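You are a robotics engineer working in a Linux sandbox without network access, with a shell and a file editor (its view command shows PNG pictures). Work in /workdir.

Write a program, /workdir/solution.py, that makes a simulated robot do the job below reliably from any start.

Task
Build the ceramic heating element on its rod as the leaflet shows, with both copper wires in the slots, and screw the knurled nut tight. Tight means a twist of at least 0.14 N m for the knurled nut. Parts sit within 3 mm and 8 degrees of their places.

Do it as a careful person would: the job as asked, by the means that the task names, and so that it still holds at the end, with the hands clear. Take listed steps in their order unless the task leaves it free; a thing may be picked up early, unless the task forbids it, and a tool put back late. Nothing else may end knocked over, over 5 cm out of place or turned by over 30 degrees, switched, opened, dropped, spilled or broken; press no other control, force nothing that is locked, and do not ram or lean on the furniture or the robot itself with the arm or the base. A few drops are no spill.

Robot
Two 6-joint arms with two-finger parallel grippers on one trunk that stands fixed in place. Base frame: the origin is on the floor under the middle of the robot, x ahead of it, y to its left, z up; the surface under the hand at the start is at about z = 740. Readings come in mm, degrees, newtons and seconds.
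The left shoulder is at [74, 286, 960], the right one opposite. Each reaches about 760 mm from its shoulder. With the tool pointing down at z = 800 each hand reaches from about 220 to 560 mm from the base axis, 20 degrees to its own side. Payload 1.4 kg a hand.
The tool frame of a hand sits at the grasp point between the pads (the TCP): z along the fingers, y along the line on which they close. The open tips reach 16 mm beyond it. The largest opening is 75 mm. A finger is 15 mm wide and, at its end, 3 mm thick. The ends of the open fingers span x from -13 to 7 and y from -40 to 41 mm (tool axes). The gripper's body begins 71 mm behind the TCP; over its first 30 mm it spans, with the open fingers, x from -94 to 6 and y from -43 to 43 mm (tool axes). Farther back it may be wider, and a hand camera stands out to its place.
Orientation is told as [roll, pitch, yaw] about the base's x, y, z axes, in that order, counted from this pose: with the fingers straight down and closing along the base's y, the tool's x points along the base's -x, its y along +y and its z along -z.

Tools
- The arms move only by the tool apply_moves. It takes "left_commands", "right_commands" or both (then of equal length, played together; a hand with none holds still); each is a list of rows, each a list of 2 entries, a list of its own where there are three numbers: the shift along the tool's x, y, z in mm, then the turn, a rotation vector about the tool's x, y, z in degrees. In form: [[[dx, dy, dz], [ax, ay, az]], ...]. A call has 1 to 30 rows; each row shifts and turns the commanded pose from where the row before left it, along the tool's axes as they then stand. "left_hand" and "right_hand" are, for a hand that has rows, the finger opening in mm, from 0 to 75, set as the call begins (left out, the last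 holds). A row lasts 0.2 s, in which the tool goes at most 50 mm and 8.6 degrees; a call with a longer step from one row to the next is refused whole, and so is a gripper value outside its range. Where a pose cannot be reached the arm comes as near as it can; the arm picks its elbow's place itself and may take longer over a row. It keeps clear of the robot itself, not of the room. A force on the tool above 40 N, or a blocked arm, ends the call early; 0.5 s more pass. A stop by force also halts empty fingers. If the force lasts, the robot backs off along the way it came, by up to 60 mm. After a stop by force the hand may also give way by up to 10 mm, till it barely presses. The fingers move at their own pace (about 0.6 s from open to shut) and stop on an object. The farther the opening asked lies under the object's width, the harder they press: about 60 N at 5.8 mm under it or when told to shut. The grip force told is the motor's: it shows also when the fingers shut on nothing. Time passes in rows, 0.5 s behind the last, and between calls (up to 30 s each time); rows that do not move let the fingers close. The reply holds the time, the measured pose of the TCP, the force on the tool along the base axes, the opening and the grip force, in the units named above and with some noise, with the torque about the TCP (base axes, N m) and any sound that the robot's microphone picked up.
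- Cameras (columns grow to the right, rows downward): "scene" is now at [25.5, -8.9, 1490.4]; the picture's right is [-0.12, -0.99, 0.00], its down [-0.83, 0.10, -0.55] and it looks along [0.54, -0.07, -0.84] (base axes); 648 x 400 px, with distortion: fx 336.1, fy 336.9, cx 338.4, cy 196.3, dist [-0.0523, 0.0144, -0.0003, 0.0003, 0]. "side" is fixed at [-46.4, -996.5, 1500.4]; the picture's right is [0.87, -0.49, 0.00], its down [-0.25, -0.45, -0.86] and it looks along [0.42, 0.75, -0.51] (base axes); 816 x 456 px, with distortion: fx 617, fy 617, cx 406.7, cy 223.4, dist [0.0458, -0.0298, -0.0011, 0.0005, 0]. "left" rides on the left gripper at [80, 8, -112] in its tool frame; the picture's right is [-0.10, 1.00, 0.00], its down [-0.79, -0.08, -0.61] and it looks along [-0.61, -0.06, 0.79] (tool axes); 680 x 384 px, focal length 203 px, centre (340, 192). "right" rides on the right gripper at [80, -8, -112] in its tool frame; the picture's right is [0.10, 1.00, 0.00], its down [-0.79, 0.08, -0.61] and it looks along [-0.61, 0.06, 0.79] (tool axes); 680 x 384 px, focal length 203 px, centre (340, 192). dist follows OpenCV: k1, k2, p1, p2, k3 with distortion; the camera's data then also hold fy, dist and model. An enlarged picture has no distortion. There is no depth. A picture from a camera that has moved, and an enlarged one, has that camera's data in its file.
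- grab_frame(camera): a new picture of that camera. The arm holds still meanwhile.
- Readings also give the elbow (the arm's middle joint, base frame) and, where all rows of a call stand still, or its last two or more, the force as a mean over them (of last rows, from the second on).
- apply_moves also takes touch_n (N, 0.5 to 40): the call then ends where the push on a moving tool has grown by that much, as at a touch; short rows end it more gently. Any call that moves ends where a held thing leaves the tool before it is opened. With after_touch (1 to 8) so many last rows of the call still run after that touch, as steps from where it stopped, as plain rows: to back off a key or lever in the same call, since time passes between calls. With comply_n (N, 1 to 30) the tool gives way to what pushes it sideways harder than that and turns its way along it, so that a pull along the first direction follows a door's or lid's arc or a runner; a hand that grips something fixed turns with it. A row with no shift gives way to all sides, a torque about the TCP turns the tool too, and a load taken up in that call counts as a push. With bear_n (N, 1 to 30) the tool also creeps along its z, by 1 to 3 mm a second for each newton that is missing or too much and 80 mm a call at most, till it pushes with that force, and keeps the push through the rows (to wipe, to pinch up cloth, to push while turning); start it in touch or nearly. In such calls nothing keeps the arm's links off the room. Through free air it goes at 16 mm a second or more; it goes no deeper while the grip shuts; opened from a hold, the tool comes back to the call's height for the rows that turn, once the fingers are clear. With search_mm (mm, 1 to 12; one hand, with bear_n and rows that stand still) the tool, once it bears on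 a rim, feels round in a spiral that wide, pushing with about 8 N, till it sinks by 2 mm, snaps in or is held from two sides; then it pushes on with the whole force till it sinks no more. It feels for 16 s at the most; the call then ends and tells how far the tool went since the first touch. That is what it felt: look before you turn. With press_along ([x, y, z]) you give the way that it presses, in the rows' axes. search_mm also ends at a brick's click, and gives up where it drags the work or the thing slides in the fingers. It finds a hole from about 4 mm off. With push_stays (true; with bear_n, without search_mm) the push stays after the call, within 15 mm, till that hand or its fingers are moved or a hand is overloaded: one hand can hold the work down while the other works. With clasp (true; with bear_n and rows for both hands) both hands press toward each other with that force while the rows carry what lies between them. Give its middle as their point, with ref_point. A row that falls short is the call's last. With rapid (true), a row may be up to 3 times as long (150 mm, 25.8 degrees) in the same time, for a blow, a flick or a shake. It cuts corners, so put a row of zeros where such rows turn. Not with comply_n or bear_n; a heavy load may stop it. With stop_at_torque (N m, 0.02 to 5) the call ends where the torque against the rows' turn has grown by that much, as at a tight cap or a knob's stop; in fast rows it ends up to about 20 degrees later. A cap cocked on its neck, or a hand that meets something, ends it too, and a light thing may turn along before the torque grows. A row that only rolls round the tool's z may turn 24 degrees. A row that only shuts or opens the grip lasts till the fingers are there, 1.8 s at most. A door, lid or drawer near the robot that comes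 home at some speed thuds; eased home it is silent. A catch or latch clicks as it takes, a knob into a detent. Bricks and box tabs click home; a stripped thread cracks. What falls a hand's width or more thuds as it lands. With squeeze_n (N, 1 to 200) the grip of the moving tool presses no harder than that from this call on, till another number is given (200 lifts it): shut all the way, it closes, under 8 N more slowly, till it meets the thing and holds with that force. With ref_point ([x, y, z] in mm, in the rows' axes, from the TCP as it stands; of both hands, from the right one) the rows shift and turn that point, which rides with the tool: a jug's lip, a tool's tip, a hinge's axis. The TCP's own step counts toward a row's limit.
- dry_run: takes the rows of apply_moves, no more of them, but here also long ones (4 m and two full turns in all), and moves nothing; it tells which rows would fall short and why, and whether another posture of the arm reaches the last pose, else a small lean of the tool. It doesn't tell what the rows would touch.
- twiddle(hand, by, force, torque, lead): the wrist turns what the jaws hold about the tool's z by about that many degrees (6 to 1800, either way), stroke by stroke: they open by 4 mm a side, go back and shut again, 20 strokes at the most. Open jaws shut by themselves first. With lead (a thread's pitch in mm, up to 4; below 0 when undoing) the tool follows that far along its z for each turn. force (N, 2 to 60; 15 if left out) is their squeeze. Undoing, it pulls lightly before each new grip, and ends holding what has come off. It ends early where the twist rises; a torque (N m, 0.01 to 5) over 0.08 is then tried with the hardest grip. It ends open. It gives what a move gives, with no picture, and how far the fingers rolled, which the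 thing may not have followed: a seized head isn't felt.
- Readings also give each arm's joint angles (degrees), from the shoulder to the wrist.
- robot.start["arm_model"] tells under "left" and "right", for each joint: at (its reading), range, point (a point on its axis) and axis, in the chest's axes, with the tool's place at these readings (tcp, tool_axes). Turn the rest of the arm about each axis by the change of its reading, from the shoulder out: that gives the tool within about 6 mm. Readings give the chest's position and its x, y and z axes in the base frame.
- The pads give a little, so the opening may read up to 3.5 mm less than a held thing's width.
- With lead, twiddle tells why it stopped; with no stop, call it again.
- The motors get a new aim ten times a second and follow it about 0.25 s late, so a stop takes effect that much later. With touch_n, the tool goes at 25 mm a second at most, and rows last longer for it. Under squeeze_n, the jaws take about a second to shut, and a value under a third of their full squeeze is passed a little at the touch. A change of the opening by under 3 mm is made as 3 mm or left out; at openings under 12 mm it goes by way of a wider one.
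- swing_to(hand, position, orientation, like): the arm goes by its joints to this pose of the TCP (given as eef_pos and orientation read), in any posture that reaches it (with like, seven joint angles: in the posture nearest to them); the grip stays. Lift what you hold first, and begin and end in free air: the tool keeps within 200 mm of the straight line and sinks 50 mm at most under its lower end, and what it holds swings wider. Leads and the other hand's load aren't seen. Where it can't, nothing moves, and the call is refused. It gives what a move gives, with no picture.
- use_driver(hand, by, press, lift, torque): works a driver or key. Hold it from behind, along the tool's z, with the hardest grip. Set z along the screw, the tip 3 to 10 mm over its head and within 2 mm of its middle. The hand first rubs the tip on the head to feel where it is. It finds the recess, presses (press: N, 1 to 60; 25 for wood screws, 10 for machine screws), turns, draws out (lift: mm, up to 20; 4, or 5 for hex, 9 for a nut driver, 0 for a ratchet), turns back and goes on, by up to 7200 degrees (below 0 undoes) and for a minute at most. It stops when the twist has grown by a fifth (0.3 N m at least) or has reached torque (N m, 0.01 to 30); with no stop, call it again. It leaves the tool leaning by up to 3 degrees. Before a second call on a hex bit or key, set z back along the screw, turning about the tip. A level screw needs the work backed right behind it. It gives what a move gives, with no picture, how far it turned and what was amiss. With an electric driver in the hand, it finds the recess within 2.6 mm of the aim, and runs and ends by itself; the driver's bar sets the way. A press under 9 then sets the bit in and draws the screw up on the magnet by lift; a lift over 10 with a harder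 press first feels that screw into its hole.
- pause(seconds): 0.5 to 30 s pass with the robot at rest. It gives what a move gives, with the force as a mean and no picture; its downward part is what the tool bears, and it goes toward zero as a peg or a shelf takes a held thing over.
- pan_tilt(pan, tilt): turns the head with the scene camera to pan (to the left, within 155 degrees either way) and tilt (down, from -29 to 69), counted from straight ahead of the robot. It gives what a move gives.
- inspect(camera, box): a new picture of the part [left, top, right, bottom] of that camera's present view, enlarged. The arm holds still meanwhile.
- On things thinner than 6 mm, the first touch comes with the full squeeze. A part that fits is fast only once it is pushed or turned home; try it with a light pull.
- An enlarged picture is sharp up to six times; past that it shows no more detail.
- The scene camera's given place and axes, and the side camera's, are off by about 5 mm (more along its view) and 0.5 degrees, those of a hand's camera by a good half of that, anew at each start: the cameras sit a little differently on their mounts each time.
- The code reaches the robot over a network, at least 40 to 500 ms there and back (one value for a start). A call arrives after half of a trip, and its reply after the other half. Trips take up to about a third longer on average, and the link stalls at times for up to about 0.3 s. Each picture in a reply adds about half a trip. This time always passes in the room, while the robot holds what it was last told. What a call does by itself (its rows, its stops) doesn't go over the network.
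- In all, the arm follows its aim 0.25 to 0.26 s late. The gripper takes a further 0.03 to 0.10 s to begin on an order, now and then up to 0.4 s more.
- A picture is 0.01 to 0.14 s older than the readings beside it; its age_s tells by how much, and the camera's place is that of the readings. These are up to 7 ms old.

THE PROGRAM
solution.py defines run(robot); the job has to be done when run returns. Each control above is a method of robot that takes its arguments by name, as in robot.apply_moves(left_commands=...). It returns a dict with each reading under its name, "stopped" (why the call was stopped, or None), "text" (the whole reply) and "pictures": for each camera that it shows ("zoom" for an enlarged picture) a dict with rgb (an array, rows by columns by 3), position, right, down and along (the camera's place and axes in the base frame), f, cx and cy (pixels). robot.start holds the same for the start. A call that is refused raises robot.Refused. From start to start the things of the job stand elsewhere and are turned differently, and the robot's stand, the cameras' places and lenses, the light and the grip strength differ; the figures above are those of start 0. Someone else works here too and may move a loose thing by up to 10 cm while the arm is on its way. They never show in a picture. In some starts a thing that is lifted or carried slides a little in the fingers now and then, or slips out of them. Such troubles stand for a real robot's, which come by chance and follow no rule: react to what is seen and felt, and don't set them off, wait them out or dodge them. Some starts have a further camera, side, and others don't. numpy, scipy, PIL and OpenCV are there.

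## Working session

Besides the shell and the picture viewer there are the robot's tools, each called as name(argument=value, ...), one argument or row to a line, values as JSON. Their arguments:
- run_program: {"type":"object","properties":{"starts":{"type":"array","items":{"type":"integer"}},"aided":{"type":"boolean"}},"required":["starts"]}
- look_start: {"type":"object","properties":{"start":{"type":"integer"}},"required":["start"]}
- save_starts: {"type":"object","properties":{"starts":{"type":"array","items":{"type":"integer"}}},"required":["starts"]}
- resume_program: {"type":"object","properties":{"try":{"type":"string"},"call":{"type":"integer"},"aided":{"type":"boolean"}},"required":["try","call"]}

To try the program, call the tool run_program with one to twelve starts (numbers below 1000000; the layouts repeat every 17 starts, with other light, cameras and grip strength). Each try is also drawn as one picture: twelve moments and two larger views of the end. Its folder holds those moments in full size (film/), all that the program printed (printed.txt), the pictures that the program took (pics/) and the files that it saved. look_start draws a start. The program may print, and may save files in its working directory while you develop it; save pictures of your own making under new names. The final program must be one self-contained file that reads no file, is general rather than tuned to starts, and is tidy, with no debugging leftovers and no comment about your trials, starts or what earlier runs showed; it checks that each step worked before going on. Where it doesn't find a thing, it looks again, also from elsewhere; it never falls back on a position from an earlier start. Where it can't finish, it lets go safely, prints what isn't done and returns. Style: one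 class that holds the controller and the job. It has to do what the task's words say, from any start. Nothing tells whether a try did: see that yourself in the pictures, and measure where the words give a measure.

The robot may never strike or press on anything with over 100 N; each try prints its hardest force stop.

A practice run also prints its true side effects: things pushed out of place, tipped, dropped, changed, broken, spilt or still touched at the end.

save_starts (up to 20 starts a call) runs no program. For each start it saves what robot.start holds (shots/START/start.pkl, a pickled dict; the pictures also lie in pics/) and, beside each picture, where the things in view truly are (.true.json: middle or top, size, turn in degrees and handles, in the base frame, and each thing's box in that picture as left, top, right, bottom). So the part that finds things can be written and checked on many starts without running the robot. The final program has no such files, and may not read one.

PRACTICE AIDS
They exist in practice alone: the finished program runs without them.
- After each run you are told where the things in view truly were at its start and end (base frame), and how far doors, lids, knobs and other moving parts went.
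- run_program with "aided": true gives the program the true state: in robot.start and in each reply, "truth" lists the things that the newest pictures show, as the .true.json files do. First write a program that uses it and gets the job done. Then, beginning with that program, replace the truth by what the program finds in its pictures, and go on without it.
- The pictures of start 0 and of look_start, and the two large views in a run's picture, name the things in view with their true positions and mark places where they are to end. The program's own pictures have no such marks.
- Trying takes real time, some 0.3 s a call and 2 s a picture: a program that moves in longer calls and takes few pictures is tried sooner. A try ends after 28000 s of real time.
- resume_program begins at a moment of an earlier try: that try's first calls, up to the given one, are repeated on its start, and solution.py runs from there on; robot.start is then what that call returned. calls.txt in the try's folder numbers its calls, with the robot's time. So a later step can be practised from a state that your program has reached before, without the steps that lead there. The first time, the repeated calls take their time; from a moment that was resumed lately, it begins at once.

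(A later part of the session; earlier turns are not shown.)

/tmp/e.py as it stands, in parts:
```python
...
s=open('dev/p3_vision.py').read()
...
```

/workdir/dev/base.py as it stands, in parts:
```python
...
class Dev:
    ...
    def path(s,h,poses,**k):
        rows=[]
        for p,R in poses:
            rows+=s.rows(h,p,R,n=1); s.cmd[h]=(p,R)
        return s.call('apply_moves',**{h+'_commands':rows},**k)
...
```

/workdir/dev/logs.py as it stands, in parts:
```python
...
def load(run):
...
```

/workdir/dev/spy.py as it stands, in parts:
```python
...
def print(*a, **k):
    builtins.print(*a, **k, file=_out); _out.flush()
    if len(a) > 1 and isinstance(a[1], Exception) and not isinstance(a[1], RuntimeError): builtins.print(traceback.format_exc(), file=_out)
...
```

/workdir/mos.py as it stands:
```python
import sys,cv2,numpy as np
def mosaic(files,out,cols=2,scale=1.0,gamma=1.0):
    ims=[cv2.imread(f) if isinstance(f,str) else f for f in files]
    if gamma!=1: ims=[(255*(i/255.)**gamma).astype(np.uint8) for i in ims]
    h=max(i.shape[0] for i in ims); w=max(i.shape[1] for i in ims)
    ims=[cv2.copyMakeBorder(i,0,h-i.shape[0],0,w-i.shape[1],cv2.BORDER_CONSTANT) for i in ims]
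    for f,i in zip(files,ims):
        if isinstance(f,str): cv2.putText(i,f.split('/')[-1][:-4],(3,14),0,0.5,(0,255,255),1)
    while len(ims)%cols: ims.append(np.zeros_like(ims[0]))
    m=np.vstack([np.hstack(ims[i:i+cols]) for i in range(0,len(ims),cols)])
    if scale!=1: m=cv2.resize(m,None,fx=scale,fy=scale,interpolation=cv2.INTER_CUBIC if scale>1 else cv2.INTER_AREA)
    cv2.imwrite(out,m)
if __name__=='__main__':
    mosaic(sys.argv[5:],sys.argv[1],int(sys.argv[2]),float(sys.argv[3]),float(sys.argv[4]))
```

run_program(
  starts=[300,301,302,303,304,305,306,307,308,309,310,311],
)

```text
start 300: the program ran to its end; ended at 863 s after 511 calls; force stops 0; side effects: none; picture: runs/032_start300/film.png
truly, at the start (base frame, mm): cold spacer middle [567.0, -207.0, 763.0], turned -16.0 degrees; wound bobbin middle [453.0, 157.0, 766.0], turned 130.0 degrees; wound bobbin middle [376.0, 120.0, 761.0], turned -122.0 degrees; wound bobbin middle [634.0, 117.0, 766.0], turned 152.0 degrees; end disc middle [550.0, -260.0, 767.0], turned -90.0 degrees; thick washer middle [460.0, -160.0, 763.0], turned -90.0 degrees; knurled nut middle [391.0, -80.0, 759.0], turned -35.0 degrees; blue t-shirt middle [472.0, -498.0, 784.0], its own corners (two of the hem, then the upper outer ends) [[378.0, -506.0, 743.0], [482.0, -479.0, 742.0], [391.0, -626.0, 752.0], [403.0, -438.0, 741.0]], the middle of its top edge [582.0, -529.0, 744.0], 12% lying open; element head middle [520.0, -50.0, 833.0], turned -90.0 degrees; element kit board middle [520.0, -50.0, 754.0], turned -90.0 degrees
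truly, at the end (base frame, mm): cold spacer middle [520.0, -50.0, 789.0], turned -92.0 degrees; wound bobbin middle [520.0, -51.0, 814.0], turned 90.0 degrees; wound bobbin middle [520.0, -50.0, 870.0], turned 87.0 degrees; wound bobbin middle [521.0, -50.0, 842.0], turned 87.0 degrees; end disc middle [520.0, -51.0, 890.0], turned -40.0 degrees; thick washer middle [520.0, -51.0, 898.0], turned -80.0 degrees; knurled nut middle [520.0, -50.0, 908.0], turned -36.0 degrees; blue t-shirt middle [472.0, -498.0, 784.0], its own corners (two of the hem, then the upper outer ends) [[378.0, -506.0, 743.0], [482.0, -479.0, 742.0], [391.0, -626.0, 752.0], [403.0, -438.0, 741.0]], the middle of its top edge [582.0, -529.0, 744.0], 12% lying open
Setback: stopped in row 5 (right hand): the held thing left the tool; the commanded pose is now the measured one
The nut is seated and withstands a twist of 0.35 N m.
The element is built and its nut is tight.

start 301: the program ran to its end; ended at 947 s after 590 calls; force stops 0; side effects: none; picture: runs/032_start301/film.png
truly, at the start (base frame, mm): cold spacer middle [612.0, -145.0, 763.0], turned -179.0 degrees; wound bobbin middle [523.0, 342.0, 766.0], turned -173.0 degrees; wound bobbin middle [414.0, 196.0, 766.0], turned 95.0 degrees; wound bobbin middle [510.0, 410.0, 754.0], turned 21.0 degrees; end disc middle [550.0, -110.0, 767.0], turned -90.0 degrees; thick washer middle [460.0, -10.0, 763.0], turned -90.0 degrees; knurled nut middle [445.0, -136.0, 759.0], turned -7.0 degrees; element head middle [520.0, 100.0, 833.0], turned -90.0 degrees; element kit board middle [520.0, 100.0, 754.0], turned -90.0 degrees; blue t-shirt middle [472.0, -348.0, 784.0], its own corners (two of the hem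, then the upper outer ends) [[378.0, -356.0, 743.0], [482.0, -329.0, 742.0], [391.0, -476.0, 752.0], [403.0, -288.0, 741.0]], the middle of its top edge [582.0, -379.0, 744.0], 12% lying open
truly, at the end (base frame, mm): cold spacer middle [521.0, 99.0, 789.0], turned -95.0 degrees; wound bobbin middle [520.0, 100.0, 842.0], turned 87.0 degrees; wound bobbin middle [520.0, 100.0, 814.0], turned 87.0 degrees; wound bobbin middle [520.0, 100.0, 870.0], turned -93.0 degrees; end disc middle [520.0, 100.0, 890.0], turned -89.0 degrees; thick washer middle [520.0, 100.0, 898.0], turned -146.0 degrees; knurled nut middle [520.0, 100.0, 908.0], turned 9.0 degrees; blue t-shirt middle [472.0, -348.0, 784.0], its own corners (two of the hem, then the upper outer ends) [[378.0, -356.0, 743.0], [482.0, -329.0, 742.0], [391.0, -476.0, 752.0], [403.0, -288.0, 741.0]], the middle of its top edge [582.0, -379.0, 744.0], 12% lying open; folded blue t-shirt middle [381.0, -702.0, 769.0], turned -89.0 degrees; folded blue t-shirt middle [387.0, -698.0, 749.0], turned -91.0 degrees
Setback: stopped in row 5 (left hand): the held thing left the tool; the commanded pose is now the measured one
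Setback: the wound bobbin does not show in the fingers
The nut is seated and withstands a twist of 0.46 N m.
The element is built and its nut is tight.

start 302: the program ran to its end; ended at 1291 s after 630 calls; force stops 0; side effects: none; picture: runs/032_start302/film.png
truly, at the start (base frame, mm): cold spacer middle [539.0, 53.0, 763.0], turned 151.0 degrees; wound bobbin middle [508.0, 248.0, 754.0], turned -55.0 degrees; wound bobbin middle [415.0, 189.0, 766.0], turned -143.0 degrees; wound bobbin middle [639.0, -60.0, 766.0], turned 45.0 degrees; end disc middle [550.0, -260.0, 767.0], turned -90.0 degrees; thick washer middle [460.0, -160.0, 763.0], turned -90.0 degrees; knurled nut middle [505.0, -177.0, 759.0], turned 180.0 degrees; element head middle [520.0, -50.0, 833.0], turned -90.0 degrees; element kit board middle [520.0, -50.0, 754.0], turned -90.0 degrees; blue t-shirt middle [472.0, -498.0, 784.0], its own corners (two of the hem, then the upper outer ends) [[378.0, -506.0, 743.0], [482.0, -479.0, 742.0], [391.0, -626.0, 752.0], [403.0, -438.0, 741.0]], the middle of its top edge [582.0, -529.0, 744.0], 12% lying open
truly, at the end (base frame, mm): cold spacer middle [520.0, -50.0, 789.0], turned 89.0 degrees; wound bobbin middle [520.0, -51.0, 870.0], turned 87.0 degrees; wound bobbin middle [519.0, -50.0, 814.0], turned 88.0 degrees; wound bobbin middle [520.0, -51.0, 842.0], turned -94.0 degrees; end disc middle [520.0, -50.0, 890.0], turned -101.0 degrees; thick washer middle [520.0, -50.0, 898.0], turned -46.0 degrees; knurled nut middle [520.0, -50.0, 908.0], turned 137.0 degrees; blue t-shirt middle [472.0, -498.0, 784.0], its own corners (two of the hem, then the upper outer ends) [[378.0, -506.0, 743.0], [482.0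, -479.0, 742.0], [391.0, -626.0, 752.0], [403.0, -438.0, 741.0]], the middle of its top edge [582.0, -529.0, 744.0], 12% lying open
Setback: stopped in row 5 (right hand): the held thing left the tool; the commanded pose is now the measured one
The nut is seated and withstands a twist of 0.30 N m.
The element is built and its nut is tight.

start 303: the program ran to its end; ended at 2006 s after 810 calls; force stops 1, the hardest at 40 N; side effects: none; picture: runs/032_start303/film.png
truly, at the start (base frame, mm): cold spacer middle [582.0, 95.0, 763.0], turned 87.0 degrees; wound bobbin middle [632.0, 46.0, 766.0], turned 94.0 degrees; wound bobbin middle [465.0, 260.0, 766.0], turned -172.0 degrees; wound bobbin middle [560.0, 293.0, 754.0], turned 68.0 degrees; end disc middle [550.0, -210.0, 767.0], turned -90.0 degrees; thick washer middle [460.0, -110.0, 763.0], turned -90.0 degrees; knurled nut middle [361.0, -113.0, 747.0], turned -15.0 degrees; blue t-shirt middle [472.0, -448.0, 784.0], its own corners (two of the hem, then the upper outer ends) [[378.0, -456.0, 743.0], [482.0, -429.0, 742.0], [391.0, -576.0, 752.0], [403.0, -388.0, 741.0]], the middle of its top edge [582.0, -479.0, 744.0], 12% lying open; folded blue t-shirt middle [381.0, -802.0, 769.0], turned -89.0 degrees; folded blue t-shirt middle [387.0, -798.0, 749.0], turned -91.0 degrees
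truly, at the end (base frame, mm): cold spacer middle [520.0, -1.0, 789.0], turned 89.0 degrees; wound bobbin middle [519.0, -1.0, 870.0], turned 90.0 degrees; wound bobbin middle [520.0, -1.0, 814.0], turned 88.0 degrees; wound bobbin middle [520.0, 0.0, 842.0], turned 94.0 degrees; end disc middle [520.0, 0.0, 890.0], turned -25.0 degrees; thick washer middle [520.0, 0.0, 898.0], turned -57.0 degrees; knurled nut middle [520.0, 0.0, 908.0], turned 27.0 degrees; blue t-shirt middle [472.0, -448.0, 784.0], its own corners (two of the hem, then the upper outer ends) [[378.0, -456.0, 743.0], [482.0, -429.0, 742.0], [391.0, -576.0, 752.0], [403.0, -388.0, 741.0]], the middle of its top edge [582.0, -479.0, 744.0], 12% lying open
Setback: stopped in row 4 (left hand): the held thing left the tool; the commanded pose is now the measured one
Setback: stopped in row 6 (left hand): the held thing left the tool; the commanded pose is now the measured one
Setback: the wound bobbin is not where it was
Setback: stopped in row 5 (left hand): the held thing left the tool; the commanded pose is now the measured one
Setback: the wound bobbin is not where it was
The nut is seated and withstands a twist of 0.30 N m.
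The element is built and its nut is tight.

start 304: the program ran to its end; ended at 991 s after 512 calls; force stops 0; side effects: none; picture: runs/032_start304/film.png
truly, at the start (base frame, mm): cold spacer middle [635.0, 111.0, 763.0], turned 38.0 degrees; wound bobbin middle [627.0, -75.0, 766.0], turned 78.0 degrees; wound bobbin middle [474.0, 232.0, 766.0], turned -26.0 degrees; wound bobbin middle [477.0, 336.0, 760.0], turned -81.0 degrees; end disc middle [550.0, -160.0, 767.0], turned -90.0 degrees; thick washer middle [460.0, -60.0, 763.0], turned -90.0 degrees; knurled nut middle [425.0, -3.0, 759.0], turned -110.0 degrees; blue t-shirt middle [472.0, -398.0, 784.0], its own corners (two of the hem, then the upper outer ends) [[378.0, -406.0, 743.0], [482.0, -379.0, 742.0], [391.0, -526.0, 752.0], [403.0, -338.0, 741.0]], the middle of its top edge [582.0, -429.0, 744.0], 12% lying open; element head middle [520.0, 50.0, 833.0], turned -90.0 degrees; element kit board middle [520.0, 50.0, 754.0], turned -90.0 degrees; folded blue t-shirt middle [381.0, -752.0, 769.0], turned -89.0 degrees; folded blue t-shirt middle [387.0, -748.0, 749.0], turned -91.0 degrees
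truly, at the end (base frame, mm): cold spacer middle [521.0, 50.0, 789.0], turned 90.0 degrees; wound bobbin middle [520.0, 49.0, 814.0], turned 91.0 degrees; wound bobbin middle [520.0, 49.0, 842.0], turned -88.0 degrees; wound bobbin middle [520.0, 49.0, 870.0], turned -88.0 degrees; end disc middle [520.0, 49.0, 890.0], turned -25.0 degrees; thick washer middle [520.0, 49.0, 898.0], turned -153.0 degrees; knurled nut middle [520.0, 49.0, 908.0], turned -136.0 degrees; blue t-shirt middle [472.0, -398.0, 784.0], its own corners (two of the hem, then the upper outer ends) [[378.0, -406.0, 743.0], [482.0, -379.0, 742.0], [391.0, -526.0, 752.0], [403.0, -338.0, 741.0]], the middle of its top edge [582.0, -429.0, 744.0], 12% lying open
The nut is seated and withstands a twist of 0.33 N m.
The element is built and its nut is tight.

start 305: the program ran to its end; ended at 1448 s after 646 calls; force stops 0; side effects: none; picture: runs/032_start305/film.png
truly, at the start (base frame, mm): cold spacer middle [659.0, 27.0, 759.0], turned -62.0 degrees; wound bobbin middle [554.0, 206.0, 766.0], turned -111.0 degrees; wound bobbin middle [399.0, 154.0, 766.0], turned 72.0 degrees; wound bobbin middle [468.0, 249.0, 754.0], turned -129.0 degrees; end disc middle [550.0, -260.0, 767.0], turned -90.0 degrees; thick washer middle [460.0, -160.0, 763.0], turned -90.0 degrees; knurled nut middle [496.0, -330.0, 752.0], turned -4.0 degrees; blue t-shirt middle [472.0, -498.0, 784.0], its own corners (two of the hem, then the upper outer ends) [[378.0, -506.0, 743.0], [482.0, -479.0, 742.0], [391.0, -626.0, 752.0], [403.0, -438.0, 741.0]], the middle of its top edge [582.0, -529.0, 744.0], 12% lying open; folded blue t-shirt middle [381.0, -852.0, 769.0], turned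 -89.0 degrees; folded blue t-shirt middle [387.0, -848.0, 749.0], turned -91.0 degrees
truly, at the end (base frame, mm): cold spacer middle [521.0, -51.0, 789.0], turned -91.0 degrees; wound bobbin middle [521.0, -50.0, 842.0], turned -91.0 degrees; wound bobbin middle [520.0, -50.0, 814.0], turned 88.0 degrees; wound bobbin middle [521.0, -50.0, 870.0], turned 90.0 degrees; end disc middle [521.0, -50.0, 890.0], turned -102.0 degrees; thick washer middle [521.0, -50.0, 898.0], turned -45.0 degrees; knurled nut middle [520.0, -50.0, 908.0], turned 150.0 degrees; blue t-shirt middle [472.0, -497.0, 782.0], its own corners (two of the hem, then the upper outer ends) [[378.0, -506.0, 743.0], [482.0, -479.0, 742.0], [391.0, -627.0, 752.0], [403.0, -438.0, 741.0]], the middle of its top edge [582.0, -529.0, 744.0], 12% lying open
Setback: stopped in row 5 (left hand): the held thing left the tool; the commanded pose is now the measured one
The nut is seated and withstands a twist of 0.43 N m.
The element is built and its nut is tight.

start 306: the program ran to its end; ended at 950 s after 546 calls; force stops 0; side effects: none; picture: runs/032_start306/film.png
truly, at the start (base frame, mm): cold spacer middle [382.0, 55.0, 760.0], turned 141.0 degrees; wound bobbin middle [493.0, 160.0, 766.0], turned -31.0 degrees; wound bobbin middle [571.0, -28.0, 766.0], turned 73.0 degrees; wound bobbin middle [686.0, -137.0, 757.0], turned -87.0 degrees; end disc middle [550.0, -310.0, 767.0], turned -90.0 degrees; thick washer middle [460.0, -210.0, 763.0], turned -90.0 degrees; knurled nut middle [396.0, -57.0, 759.0], turned -78.0 degrees; element head middle [520.0, -100.0, 833.0], turned -90.0 degrees; element kit board middle [520.0, -100.0, 754.0], turned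 -90.0 degrees; blue t-shirt middle [472.0, -547.0, 784.0], its own corners (two of the hem, then the upper outer ends) [[378.0, -555.0, 743.0], [482.0, -528.0, 742.0], [391.0, -676.0, 752.0], [403.0, -488.0, 741.0]], the middle of its top edge [582.0, -579.0, 744.0], 12% lying open
truly, at the end (base frame, mm): cold spacer middle [520.0, -100.0, 789.0], turned -93.0 degrees; wound bobbin middle [519.0, -99.0, 814.0], turned -92.0 degrees; wound bobbin middle [520.0, -100.0, 842.0], turned 86.0 degrees; wound bobbin middle [519.0, -100.0, 870.0], turned -92.0 degrees; end disc middle [519.0, -100.0, 890.0], turned -2.0 degrees; thick washer middle [519.0, -100.0, 898.0], turned -66.0 degrees; knurled nut middle [520.0, -100.0, 908.0], turned -34.0 degrees; blue t-shirt middle [472.0, -547.0, 784.0], its own corners (two of the hem, then the upper outer ends) [[378.0, -555.0, 743.0], [482.0, -528.0, 742.0], [391.0, -676.0, 752.0], [403.0, -488.0, 741.0]], the middle of its top edge [582.0, -579.0, 744.0], 12% lying open
The nut is seated and withstands a twist of 0.31 N m.
The element is built and its nut is tight.

start 307: the program ran to its end; ended at 971 s after 567 calls; force stops 0; side effects: none; picture: runs/032_start307/film.png
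truly, at the start (base frame, mm): cold spacer middle [503.0, 117.0, 763.0], turned 6.0 degrees; wound bobbin middle [411.0, 176.0, 766.0], turned 101.0 degrees; wound bobbin middle [479.0, 189.0, 766.0], turned 7.0 degrees; wound bobbin middle [569.0, -74.0, 766.0], turned -65.0 degrees; end disc middle [550.0, -210.0, 767.0], turned -90.0 degrees; thick washer middle [460.0, -110.0, 763.0], turned -90.0 degrees; knurled nut middle [509.0, -163.0, 759.0], turned -168.0 degrees; blue t-shirt middle [472.0, -448.0, 784.0], its own corners (two of the hem, then the upper outer ends) [[378.0, -456.0, 743.0], [482.0, -429.0, 742.0], [391.0, -576.0, 752.0], [403.0, -388.0, 741.0]], the middle of its top edge [582.0, -479.0, 744.0], 12% lying open; folded blue t-shirt middle [381.0, -802.0, 769.0], turned -89.0 degrees; folded blue t-shirt middle [387.0, -798.0, 749.0], turned -91.0 degrees
truly, at the end (base frame, mm): cold spacer middle [520.0, -1.0, 789.0], turned 91.0 degrees; wound bobbin middle [520.0, -1.0, 814.0], turned 89.0 degrees; wound bobbin middle [520.0, -1.0, 870.0], turned -91.0 degrees; wound bobbin middle [520.0, -1.0, 842.0], turned -91.0 degrees; end disc middle [520.0, -1.0, 890.0], turned -43.0 degrees; thick washer middle [520.0, -1.0, 898.0], turned -131.0 degrees; knurled nut middle [520.0, 0.0, 908.0], turned -117.0 degrees; blue t-shirt middle [472.0, -448.0, 784.0], its own corners (two of the hem, then the upper outer ends) [[378.0, -456.0, 743.0], [482.0, -429.0, 742.0], [391.0, -576.0, 752.0], [403.0, -388.0, 741.0]], the middle of its top edge [582.0, -479.0, 744.0], 12% lying open
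Setback: stopped in row 5 (right hand): the held thing left the tool; the commanded pose is now the measured one
Setback: stopped in row 5 (right hand): the held thing left the tool; the commanded pose is now the measured one
The nut is seated and withstands a twist of 0.29 N m.
The element is built and its nut is tight.

start 308: the program ran to its end; ended at 857 s after 515 calls; force stops 0; side effects: none; picture: runs/032_start308/film.png
truly, at the start (base frame, mm): cold spacer middle [513.0, 13.0, 763.0], turned -66.0 degrees; wound bobbin middle [608.0, -222.0, 766.0], turned 89.0 degrees; wound bobbin middle [471.0, 128.0, 766.0], turned 112.0 degrees; wound bobbin middle [625.0, -94.0, 766.0], turned 67.0 degrees; end disc middle [550.0, -310.0, 767.0], turned -90.0 degrees; thick washer middle [460.0, -210.0, 763.0], turned -90.0 degrees; knurled nut middle [394.0, -264.0, 759.0], turned 111.0 degrees; blue t-shirt middle [472.0, -548.0, 784.0], its own corners (two of the hem, then the upper outer ends) [[378.0, -556.0, 743.0], [482.0, -529.0, 742.0], [391.0, -676.0, 752.0], [403.0, -488.0, 741.0]], the middle of its top edge [582.0, -579.0, 744.0], 12% lying open
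truly, at the end (base frame, mm): cold spacer middle [520.0, -101.0, 789.0], turned -91.0 degrees; wound bobbin middle [520.0, -100.0, 814.0], turned 88.0 degrees; wound bobbin middle [519.0, -100.0, 842.0], turned 88.0 degrees; wound bobbin middle [520.0, -100.0, 870.0], turned 88.0 degrees; end disc middle [519.0, -101.0, 890.0], turned -109.0 degrees; thick washer middle [519.0, -101.0, 898.0], turned -160.0 degrees; knurled nut middle [520.0, -100.0, 908.0], turned -166.0 degrees; blue t-shirt middle [472.0, -548.0, 784.0], its own corners (two of the hem, then the upper outer ends) [[378.0, -556.0, 743.0], [482.0, -529.0, 742.0], [391.0, -676.0, 752.0], [403.0, -488.0, 741.0]], the middle of its top edge [582.0, -579.0, 744.0], 12% lying open
The nut is seated and withstands a twist of 0.39 N m.
The element is built and its nut is tight.

start 309: the program ran to its end; ended at 1038 s after 576 calls; force stops 0; side effects: none; picture: runs/032_start309/film.png
truly, at the start (base frame, mm): cold spacer middle [624.0, -198.0, 763.0], turned -177.0 degrees; wound bobbin middle [472.0, 154.0, 766.0], turned 71.0 degrees; wound bobbin middle [408.0, 180.0, 766.0], turned -130.0 degrees; wound bobbin middle [525.0, 188.0, 766.0], turned -2.0 degrees; end disc middle [550.0, -210.0, 767.0], turned -90.0 degrees; thick washer middle [460.0, -110.0, 763.0], turned -90.0 degrees; knurled nut middle [372.0, -66.0, 747.0], turned 1.0 degrees; blue t-shirt middle [472.0, -448.0, 784.0], its own corners (two of the hem, then the upper outer ends) [[378.0, -456.0, 743.0], [482.0, -429.0, 742.0], [391.0, -576.0, 752.0], [403.0, -388.0, 741.0]], the middle of its top edge [582.0, -479.0, 744.0], 12% lying open; element head middle [520.0, 0.0, 833.0], turned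 -90.0 degrees; element kit board middle [520.0, 0.0, 754.0], turned -90.0 degrees
truly, at the end (base frame, mm): cold spacer middle [520.0, 0.0, 789.0], turned -91.0 degrees; wound bobbin middle [520.0, 0.0, 842.0], turned 89.0 degrees; wound bobbin middle [520.0, 0.0, 814.0], turned -91.0 degrees; wound bobbin middle [520.0, 0.0, 870.0], turned -91.0 degrees; end disc middle [519.0, -1.0, 890.0], turned -90.0 degrees; thick washer middle [519.0, -1.0, 898.0], turned -166.0 degrees; knurled nut middle [520.0, 0.0, 908.0], turned 32.0 degrees; blue t-shirt middle [472.0, -448.0, 784.0], its own corners (two of the hem, then the upper outer ends) [[378.0, -456.0, 743.0], [482.0, -429.0, 742.0], [391.0, -576.0, 752.0], [403.0, -388.0, 741.0]], the middle of its top edge [582.0, -479.0, 744.0], 12% lying open
Setback: the knurled nut does not show in the fingers
Setback: stopped in row 5 (right hand): the held thing left the tool; the commanded pose is now the measured one
The nut is seated and withstands a twist of 0.40 N m.
The element is built and its nut is tight.

start 310: the program ran to its end; ended at 864 s after 523 calls; force stops 0; side effects: none; picture: runs/032_start310/film.png
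truly, at the start (base frame, mm): cold spacer middle [569.0, -308.0, 751.0], turned -11.0 degrees; wound bobbin middle [573.0, -81.0, 766.0], turned 169.0 degrees; wound bobbin middle [461.0, 229.0, 766.0], turned -165.0 degrees; wound bobbin middle [584.0, 214.0, 766.0], turned 56.0 degrees; end disc middle [550.0, -210.0, 767.0], turned -90.0 degrees; thick washer middle [460.0, -110.0, 763.0], turned -90.0 degrees; knurled nut middle [370.0, -33.0, 747.0], turned 41.0 degrees; blue t-shirt middle [472.0, -448.0, 784.0], its own corners (two of the hem, then the upper outer ends) [[378.0, -456.0, 743.0], [482.0, -429.0, 742.0], [391.0, -576.0, 752.0], [403.0, -388.0, 741.0]], the middle of its top edge [582.0, -479.0, 744.0], 12% lying open; element head middle [520.0, 0.0, 833.0], turned -90.0 degrees; element kit board middle [520.0, 0.0, 754.0], turned -90.0 degrees
truly, at the end (base frame, mm): cold spacer middle [520.0, -1.0, 789.0], turned 89.0 degrees; wound bobbin middle [520.0, -1.0, 870.0], turned 92.0 degrees; wound bobbin middle [519.0, 0.0, 842.0], turned 92.0 degrees; wound bobbin middle [520.0, 0.0, 814.0], turned 91.0 degrees; end disc middle [520.0, -1.0, 890.0], turned 11.0 degrees; thick washer middle [520.0, -1.0, 898.0], turned -78.0 degrees; knurled nut middle [520.0, 0.0, 908.0], turned 95.0 degrees; blue t-shirt middle [472.0, -448.0, 784.0], its own corners (two of the hem, then the upper outer ends) [[378.0, -456.0, 743.0], [482.0, -429.0, 742.0], [391.0, -576.0, 752.0], [403.0, -388.0, 741.0]], the middle of its top edge [582.0, -479.0, 744.0], 12% lying open
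Setback: stopped in row 5 (right hand): the held thing left the tool; the commanded pose is now the measured one
The nut is seated and withstands a twist of 0.40 N m.
The element is built and its nut is tight.

start 311: the program ran to its end; ended at 891 s after 556 calls; force stops 0; side effects: none; picture: runs/032_start311/film.png
truly, at the start (base frame, mm): cold spacer middle [567.0, -76.0, 763.0], turned 77.0 degrees; wound bobbin middle [467.0, 259.0, 766.0], turned 63.0 degrees; wound bobbin middle [535.0, 290.0, 754.0], turned 109.0 degrees; wound bobbin middle [620.0, 64.0, 766.0], turned 128.0 degrees; end disc middle [550.0, -210.0, 767.0], turned -90.0 degrees; thick washer middle [460.0, -110.0, 763.0], turned -90.0 degrees; knurled nut middle [505.0, -90.0, 759.0], turned 41.0 degrees; element head middle [520.0, 0.0, 833.0], turned -90.0 degrees; element kit board middle [520.0, 0.0, 754.0], turned -90.0 degrees; blue t-shirt middle [472.0, -448.0, 784.0], its own corners (two of the hem, then the upper outer ends) [[378.0, -456.0, 743.0], [482.0, -429.0, 742.0], [391.0, -576.0, 752.0], [403.0, -388.0, 741.0]], the middle of its top edge [582.0, -479.0, 744.0], 12% lying open
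truly, at the end (base frame, mm): cold spacer middle [520.0, 0.0, 789.0], turned 86.0 degrees; wound bobbin middle [519.0, 0.0, 814.0], turned 89.0 degrees; wound bobbin middle [519.0, 0.0, 870.0], turned 89.0 degrees; wound bobbin middle [519.0, 0.0, 842.0], turned 89.0 degrees; end disc middle [519.0, 0.0, 890.0], turned -61.0 degrees; thick washer middle [519.0, 0.0, 898.0], turned -75.0 degrees; knurled nut middle [520.0, 0.0, 908.0], turned 98.0 degrees; blue t-shirt middle [472.0, -448.0, 784.0], its own corners (two of the hem, then the upper outer ends) [[378.0, -456.0, 743.0], [482.0, -429.0, 742.0], [391.0, -576.0, 752.0], [403.0, -388.0, 741.0]], the middle of its top edge [582.0, -479.0, 744.0], 12% lying open
The nut is seated and withstands a twist of 0.38 N m.
The element is built and its nut is tight.
```

```bash
cd /workdir; for d in runs/032_*; do echo "== $d"; cut -c1-160 $d/printed.txt; done
```

```text
== runs/032_start300
Setback: stopped in row 5 (right hand): the held thing left the tool; the commanded pose is now the measured one
The nut is seated and withstands a twist of 0.35 N m.
The element is built and its nut is tight.
== runs/032_start301
Setback: stopped in row 5 (left hand): the held thing left the tool; the commanded pose is now the measured one
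Setback: the wound bobbin does not show in the fingers
The nut is seated and withstands a twist of 0.46 N m.
The element is built and its nut is tight.
== runs/032_start302
Setback: stopped in row 5 (right hand): the held thing left the tool; the commanded pose is now the measured one
The nut is seated and withstands a twist of 0.30 N m.
The element is built and its nut is tight.
== runs/032_start303
Setback: stopped in row 4 (left hand): the held thing left the tool; the commanded pose is now the measured one
Setback: stopped in row 6 (left hand): the held thing left the tool; the commanded pose is now the measured one
Setback: the wound bobbin is not where it was
Setback: stopped in row 5 (left hand): the held thing left the tool; the commanded pose is now the measured one
Setback: the wound bobbin is not where it was
The nut is seated and withstands a twist of 0.30 N m.
The element is built and its nut is tight.
== runs/032_start304
The nut is seated and withstands a twist of 0.33 N m.
The element is built and its nut is tight.
== runs/032_start305
Setback: stopped in row 5 (left hand): the held thing left the tool; the commanded pose is now the measured one
The nut is seated and withstands a twist of 0.43 N m.
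The element is built and its nut is tight.
== runs/032_start306
The nut is seated and withstands a twist of 0.31 N m.
The element is built and its nut is tight.
== runs/032_start307
Setback: stopped in row 5 (right hand): the held thing left the tool; the commanded pose is now the measured one
Setback: stopped in row 5 (right hand): the held thing left the tool; the commanded pose is now the measured one
The nut is seated and withstands a twist of 0.29 N m.
The element is built and its nut is tight.
== runs/032_start308
The nut is seated and withstands a twist of 0.39 N m.
The element is built and its nut is tight.
== runs/032_start309
Setback: the knurled nut does not show in the fingers
Setback: stopped in row 5 (right hand): the held thing left the tool; the commanded pose is now the measured one
The nut is seated and withstands a twist of 0.40 N m.
The element is built and its nut is tight.
== runs/032_start310
Setback: stopped in row 5 (right hand): the held thing left the tool; the commanded pose is now the measured one
The nut is seated and withstands a twist of 0.40 N m.
The element is built and its nut is tight.
== runs/032_start311
The nut is seated and withstands a twist of 0.38 N m.
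The element is built and its nut is tight.
```

```bash
cd /workdir && ls runs/032_start303 runs/032_start303/film; ls runs/032_start303/pics | tail -4; ls runs/032_start303/pics | wc -l; head -5 runs/032_start303/calls.txt | cut -c1-200; grep -n -i "stop" runs/032_start303/calls.txt | grep -v stop_at_torque | cut -c1-260 | head -20
```

```text
runs/032_start303:
calls.txt
film
film.png
pics
printed.txt
solution.py

runs/032_start303/film:
00_0s.png
01_52s.png
02_106s.png
03_154s.png
04_253s.png
05_427s.png
06_682s.png
07_916s.png
08_1174s.png
09_1385s.png
10_1706s.png
11_2006s.png
871_zoom.json
871_zoom.png
874_zoom.json
874_zoom.png
676
1 1.4 s apply_moves
2 2.9 s apply_moves
3 4.3 s pan_tilt
4 4.7 s grab_frame
5 5.3 s inspect
```

```bash
cd /workdir && cat > dev/endpics.py <<'E'
import sys,glob,cv2,numpy as np; sys.path.insert(0,'/workdir')
from mos import mosaic
ims=[]
for d in sorted(glob.glob('/workdir/runs/%s_*'%sys.argv[1])):
    f=sorted(glob.glob(d+'/pics/*_zoom.png'),key=lambda p:int(p.split('/')[-1].split('_')[0]))[-2]
    im=cv2.imread(f)[::-1,::-1]; h,w=im.shape[:2]; im=im[:,w//2-h//2:w//2+h//2]
    im=(255*(im/im.max())**.7).astype(np.uint8).copy(); cv2.putText(im,d[-3:],(4,20),0,.7,(0,255,255),2); ims.append(im)
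mosaic(ims,'/workdir/pics/end_%s.png'%sys.argv[1],4,0.8)
E
python3 dev/endpics.py 032
```

```text
(no output)
```

View /workdir/pics/end_032.png

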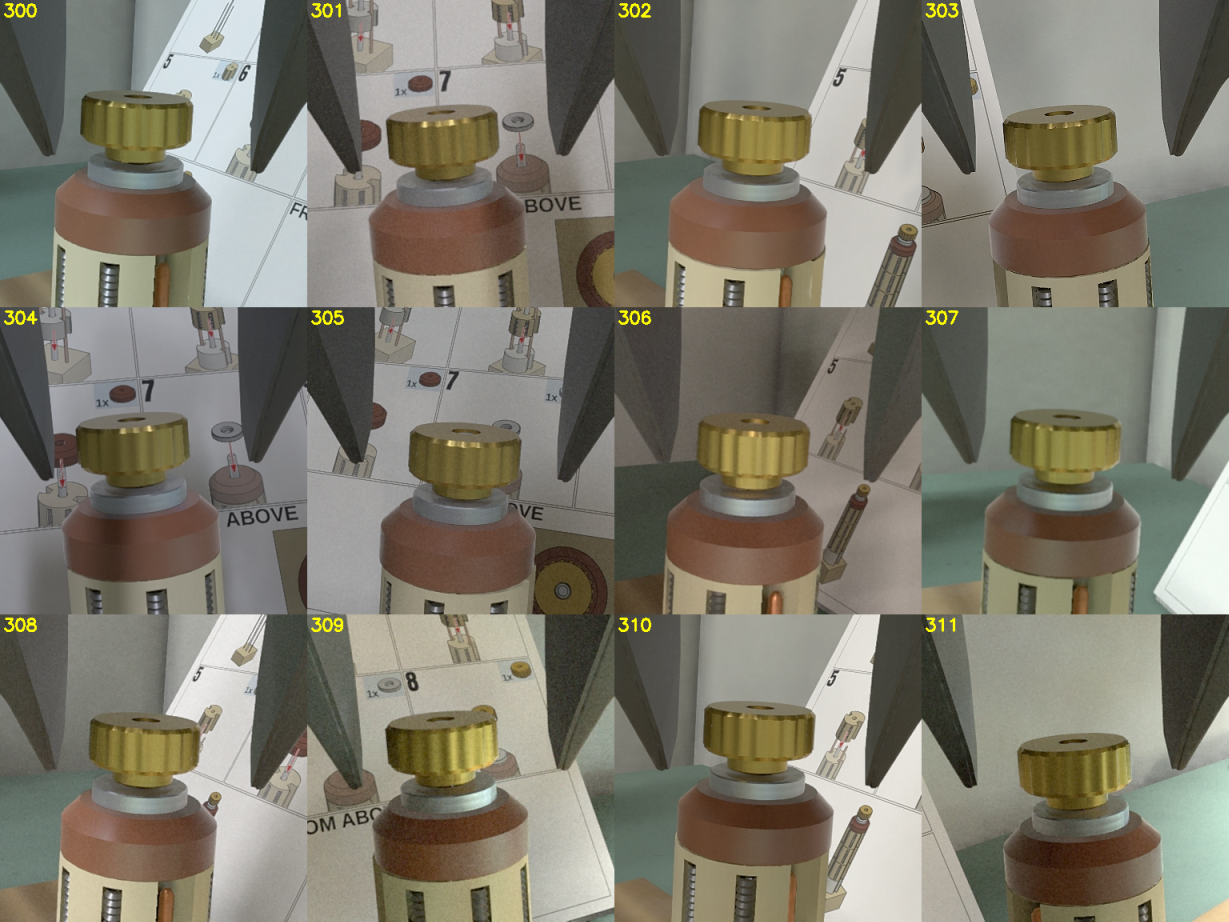

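View /workdir/runs/032_start303/film.png

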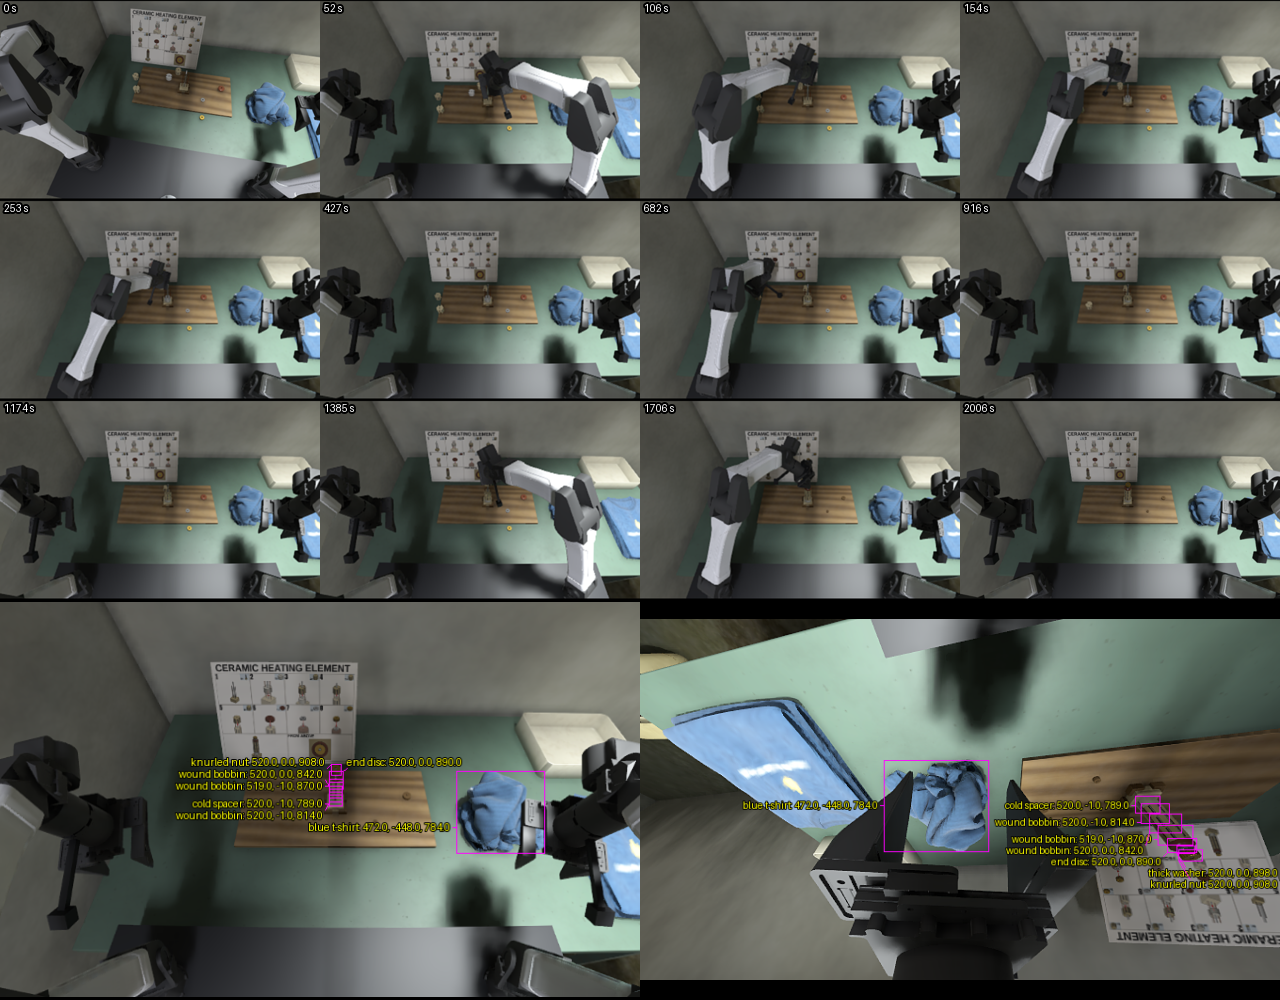

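```bash
cd /workdir && python3 - <<'E'
L=[l.split() for l in open('runs/032_start303/calls.txt')]
out=[];p=0
for l in L:
    t=float(l[1]); n=l[3]; k={'apply_moves':'m','inspect':'i','pause':'\nPAUSE%s '%l[0],'dry_run':'\nD%s '%l[0]}.get(n,n)
    out.append(k+('%.1f'%(t-p) if k=='m' else '')); p=t
print(''.join(out))
E
```

```text
m1.4m1.5pan_tiltgrab_frameiiiiiiiiiim4.3m1.3im1.6im1.6im4.5m3.7m1.3im1.6im1.6i
D30 m3.8m4.3im1.7m3.9im1.7m3.9m3.9m4.0im2.4m1.9im3.2iim2.4m3.9m3.9iiim4.1m3.9m3.9m3.9m3.9m2.1im2.0m1.1m1.3m1.1m2.1m2.1m1.3m1.1m1.3m1.7m4.5i
D73 m6.0im1.6m3.9im1.7m3.9im2.4m1.9im3.2
PAUSE86 m1.5m1.2m4.5iiiiiiiiiiiiiiii
D106 m5.9im1.5m3.9m3.9im4.2im1.8m3.9m3.9im4.2m3.9m3.9m3.9im2.5m1.9im2.8
PAUSE128 m1.3m1.1m4.6iiiiiiiiiiiiiiiiiiiiiiiiii
D158 m3.9im1.7m3.9m3.9i
PAUSE165 m1.1m1.5m1.1m3.1iiiiiiiiiiiiiiiiiiiiii
D192 m3.8im1.7m3.9im1.8m3.9im4.3im2.4m1.9im5.1iim2.3m3.9m3.9m3.9iiim4.2m4.0m2.1im1.9m1.1m1.3m1.1m2.2m2.1m1.3m1.3m1.7m3.9i
D231 m4.3im1.7m3.9m3.9im4.1im1.8m3.9m3.9m3.9m3.9im4.2m3.9im2.4m1.9im2.3m1.5m1.3m1.4m1.3m1.3m1.3m1.1m1.3m1.9m3.5iiiiiiiiiiiiiiiiiiiiii
D285 m4.1im1.6m3.9im1.8m3.9im2.3m2.4
PAUSE296 m1.5m1.1m3.3iiiiiiiiiiiiiiiiiiiiiiiiii
D326 m4.1im1.7m3.9m3.9m4.0im1.7m3.9im2.4m1.9im3.8iim2.3m4.0m3.8iiim4.1m4.0m3.9m2.1im2.0m1.0m1.4m1.0m2.2m1.3m1.3m1.7m4.7i
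D364 m5.5i
PAUSE367 m1.2m1.1m5.0iiiiiiiiiiiiiiiiiiiiiiim10.3iiiiiiii
D403 m2.9m5.3im1.6m4.2m3.8m4.0im4.1im1.8m3.9m3.9im4.1im2.5m2.0im4.6m1.5m1.4m1.3m1.3m1.1m1.3m1.9m4.5iiiiiiiiiiiiii
D446 m3.9im1.7m4.0im1.7m3.9m3.9im4.2im2.4m1.9im3.5iim2.2m3.9m4.0m3.9iiim4.1m2.1im1.8m1.1m1.3m1.0m1.4m1.3m1.7m4.1i
D483 m4.3im1.6m3.9im1.6m3.8im2.4m1.9im4.0iim2.2m3.9m3.9iiim4.2m3.9m2.1im1.7m1.1m1.3m1.7m4.2i
D514 m5.0im1.8m3.9im4.2m3.9im2.1m1.9im3.3iim2.3m3.9m3.9iiim4.2m2.1im2.4im1.5m1.6m4.2i
D544 m6.2im1.8m3.9m3.9m4.0im1.5m3.9im2.8m1.9im3.6iim2.0m4.1m3.9iiim4.1m2.6im2.3m2.7im1.6m1.7m4.2im5.6im2.4m3.9m3.9m3.4im3.6im4.2m2.5m3.4m1.3im3.7im2.8m3.3m1.3im3.6im2.8m3.2m1.3im3.6im2.6m3.2m1.4im3.6im2.5m3.4m1.4im3.6im2.6m3.3m1.3im3.6im2.6m3.3m1.3im3.6im2.5m3.4m1.3im3.6im2.6m3.4m1.3im3.6im2.6m3.3m1.3im3.6im2.8m3.3m1.3im3.7im2.8m3.6m1.3im3.6im2.7m3.4m1.3im3.6im2.6m3.3m1.3im3.5im2.8m3.4m1.3im3.6im2.7m3.3m1.3im3.7im2.8m3.3m1.3im3.7im2.7m3.3m1.3im3.6im2.6m3.4m1.3im3.6im2.6m3.3m1.7im3.7im2.0m1.3m1.3m1.4m1.3m1.3m1.3m1.3m1.3m1.3m1.4m1.3m1.3m1.2m1.5m1.3m1.3m1.3m1.3m1.3m1.3m1.3m1.4m1.2m1.3m1.4im3.5im1.5m1.3m1.3m1.3m1.3m1.3m1.3m1.4m1.3m1.3m1.3m1.3m1.3m1.3m1.4m1.3m1.3m1.3m1.3m1.3m1.3m1.3m1.3m1.3m1.3m1.3im3.6im2.1m1.3m1.3m1.4m1.2m1.3m1.3m1.3m1.4m1.3m1.3m1.3m1.3m1.3m1.3m1.3m1.4m1.3m1.3m1.3m1.3m1.3m1.2m1.3m1.3m1.4im3.6im1.6m1.3m1.3m1.3m1.3m1.3m1.4m1.3m1.2m1.3m1.3m1.4m1.3im2.1m4.1i
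```

```bash
cd /workdir && cat > dev/slippics.py <<'E'
import sys,glob,cv2,numpy as np; sys.path.insert(0,'/workdir')
from mos import mosaic
ims=[]
for d in sorted(glob.glob('/workdir/runs/%s_*'%sys.argv[1])):
    F=sorted(glob.glob(d+'/pics/*_zoom.png'),key=lambda p:int(p.split('/')[-1].split('_')[0]))
    S=[l[9:].strip() for l in open(d+'/printed.txt') if l.startswith('Setback')]
    n=k=0
    for l in open(d+'/calls.txt'):
        l=l.split()
        if l[3]=='inspect': n+=1
        if l[3]=='pause':
            im=cv2.imread(F[n-1])[::-1,::-1]; h,w=im.shape[:2]; im=im[:,w//2-h*6//10:w//2+h*6//10]
            im=(255*(im/im.max())**.7).astype(np.uint8).copy(); s=S[k] if k<len(S) else '?'; k+=1
            cv2.putText(im,d[-3:]+' '+l[0]+' '+('slip' if 'left the tool' in s else s[-24:]),(4,24),0,.75,(0,255,255),2); ims.append(im)
mosaic(ims,'/workdir/pics/slip_%s.png'%sys.argv[1],5,0.55)
E
python3 dev/slippics.py 032
```

```text
(no output)
```

View /workdir/pics/slip_032.png

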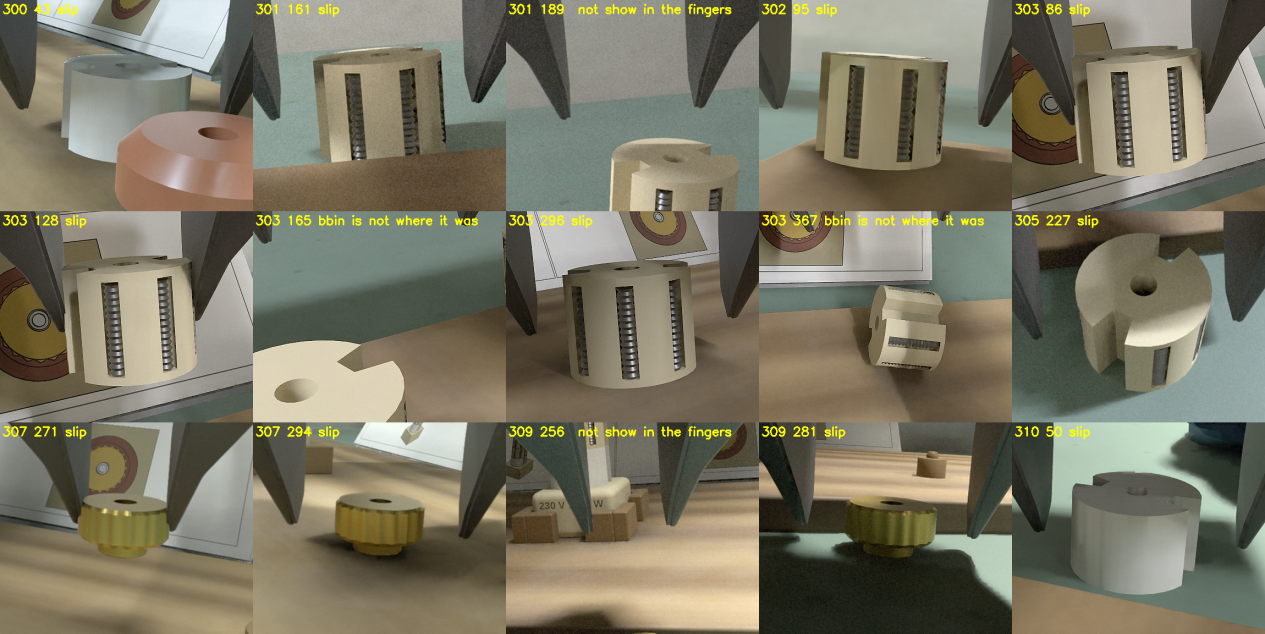

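```bash
cd /workdir && cat > dev/callpics.py <<'E'
import sys,glob,cv2,json,numpy as np; sys.path.insert(0,'/workdir')
from mos import mosaic
ims=[]; d='/workdir/runs/'+sys.argv[1]; want=[int(a) for a in sys.argv[2:]]
F=sorted(glob.glob(d+'/pics/*_zoom.png'),key=lambda p:int(p.split('/')[-1].split('_')[0])); n=0
for l in open(d+'/calls.txt'):
    l=l.split()
    if l[3]=='inspect':
        n+=1
        if int(l[0]) in want:
            J=json.load(open(F[n-1][:-3]+'json')); print(l[0],l[1],{k:np.round(J[k],2).tolist() for k in('position','along') if k in J} or J)
            im=cv2.imread(F[n-1]); im=im[::-1,::-1] if J.get('down',[0,0,1])[2]>0 else im
            im=(255*(im/im.max())**.7).astype(np.uint8).copy(); cv2.putText(im,l[0],(4,24),0,.75,(0,255,255),2); ims.append(im)
mosaic(ims,'/workdir/pics/m1.png',2,0.85)
E
python3 dev/callpics.py 032_start303 133 160 164 171
```

```text
133 275.0 {'position': [28.3, -0.0, 1492.8], 'along': [0.57, 0.0, -0.82]}
160 431.6 {'position': [418.8, 120.7, 858.0], 'along': [0.38, 0.92, -0.13]}
164 441.5 {'position': [416.6, 124.9, 827.2], 'along': [0.36, 0.93, -0.12]}
171 451.7 {'position': [28.3, -0.0, 1492.8], 'along': [0.57, 0.0, -0.82]}
```

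View /workdir/pics/m1.png

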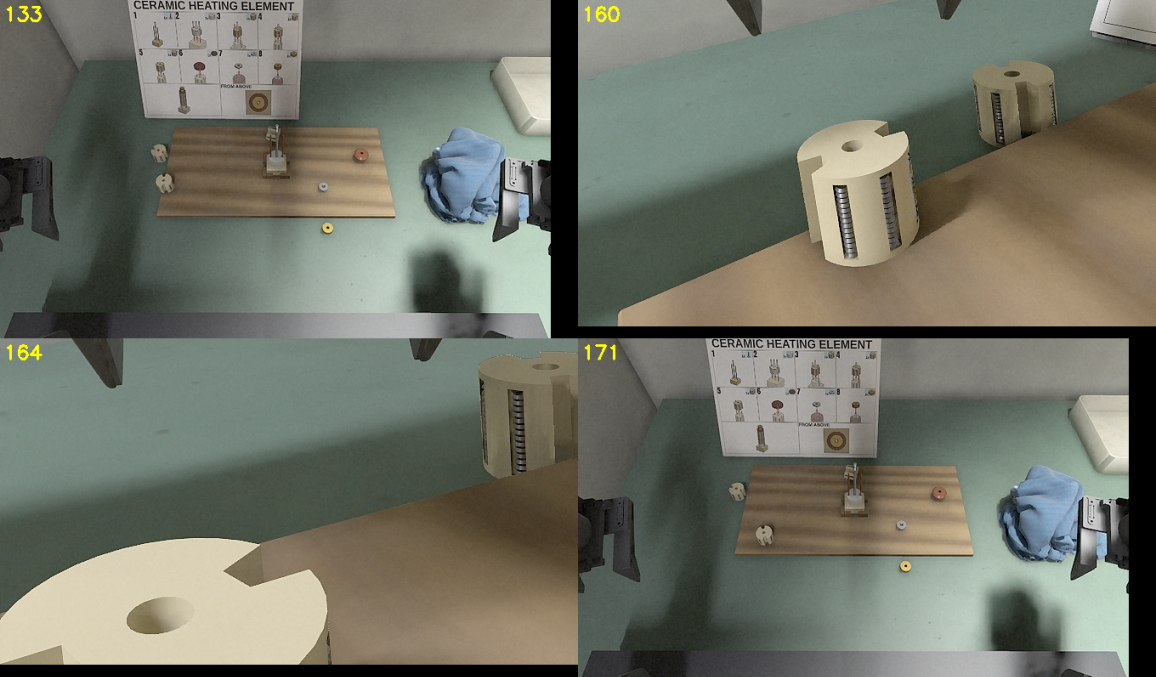

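```bash
cd /workdir && cat > solution.py <<'E'
def run(robot):
    print(robot.start.get("stopped"), robot.start.get("left_force"), robot.start.get("left_eef_pos"))
E
awk 'NR>1{d=$2-p; if($1>690 && $1<712) print $1,d,$4} {p=$2}' runs/032_start303/calls.txt | tr '\n' ';'
```

```text
691 1.3 apply_moves;692 0.4 inspect;693 3.6 apply_moves;694 0.4 inspect;695 2.6 apply_moves;696 3.4 apply_moves;697 1.3 apply_moves;698 0.4 inspect;699 3.6 apply_moves;700 0.4 inspect;701 2.6 apply_moves;702 3.3 apply_moves;703 1.7 apply_moves;704 0.4 inspect;705 3.7 apply_moves;706 0.4 inspect;707 2 apply_moves;708 1.3 apply_moves;709 1.3 apply_moves;710 1.4 apply_moves;711 1.3 apply_moves;
```

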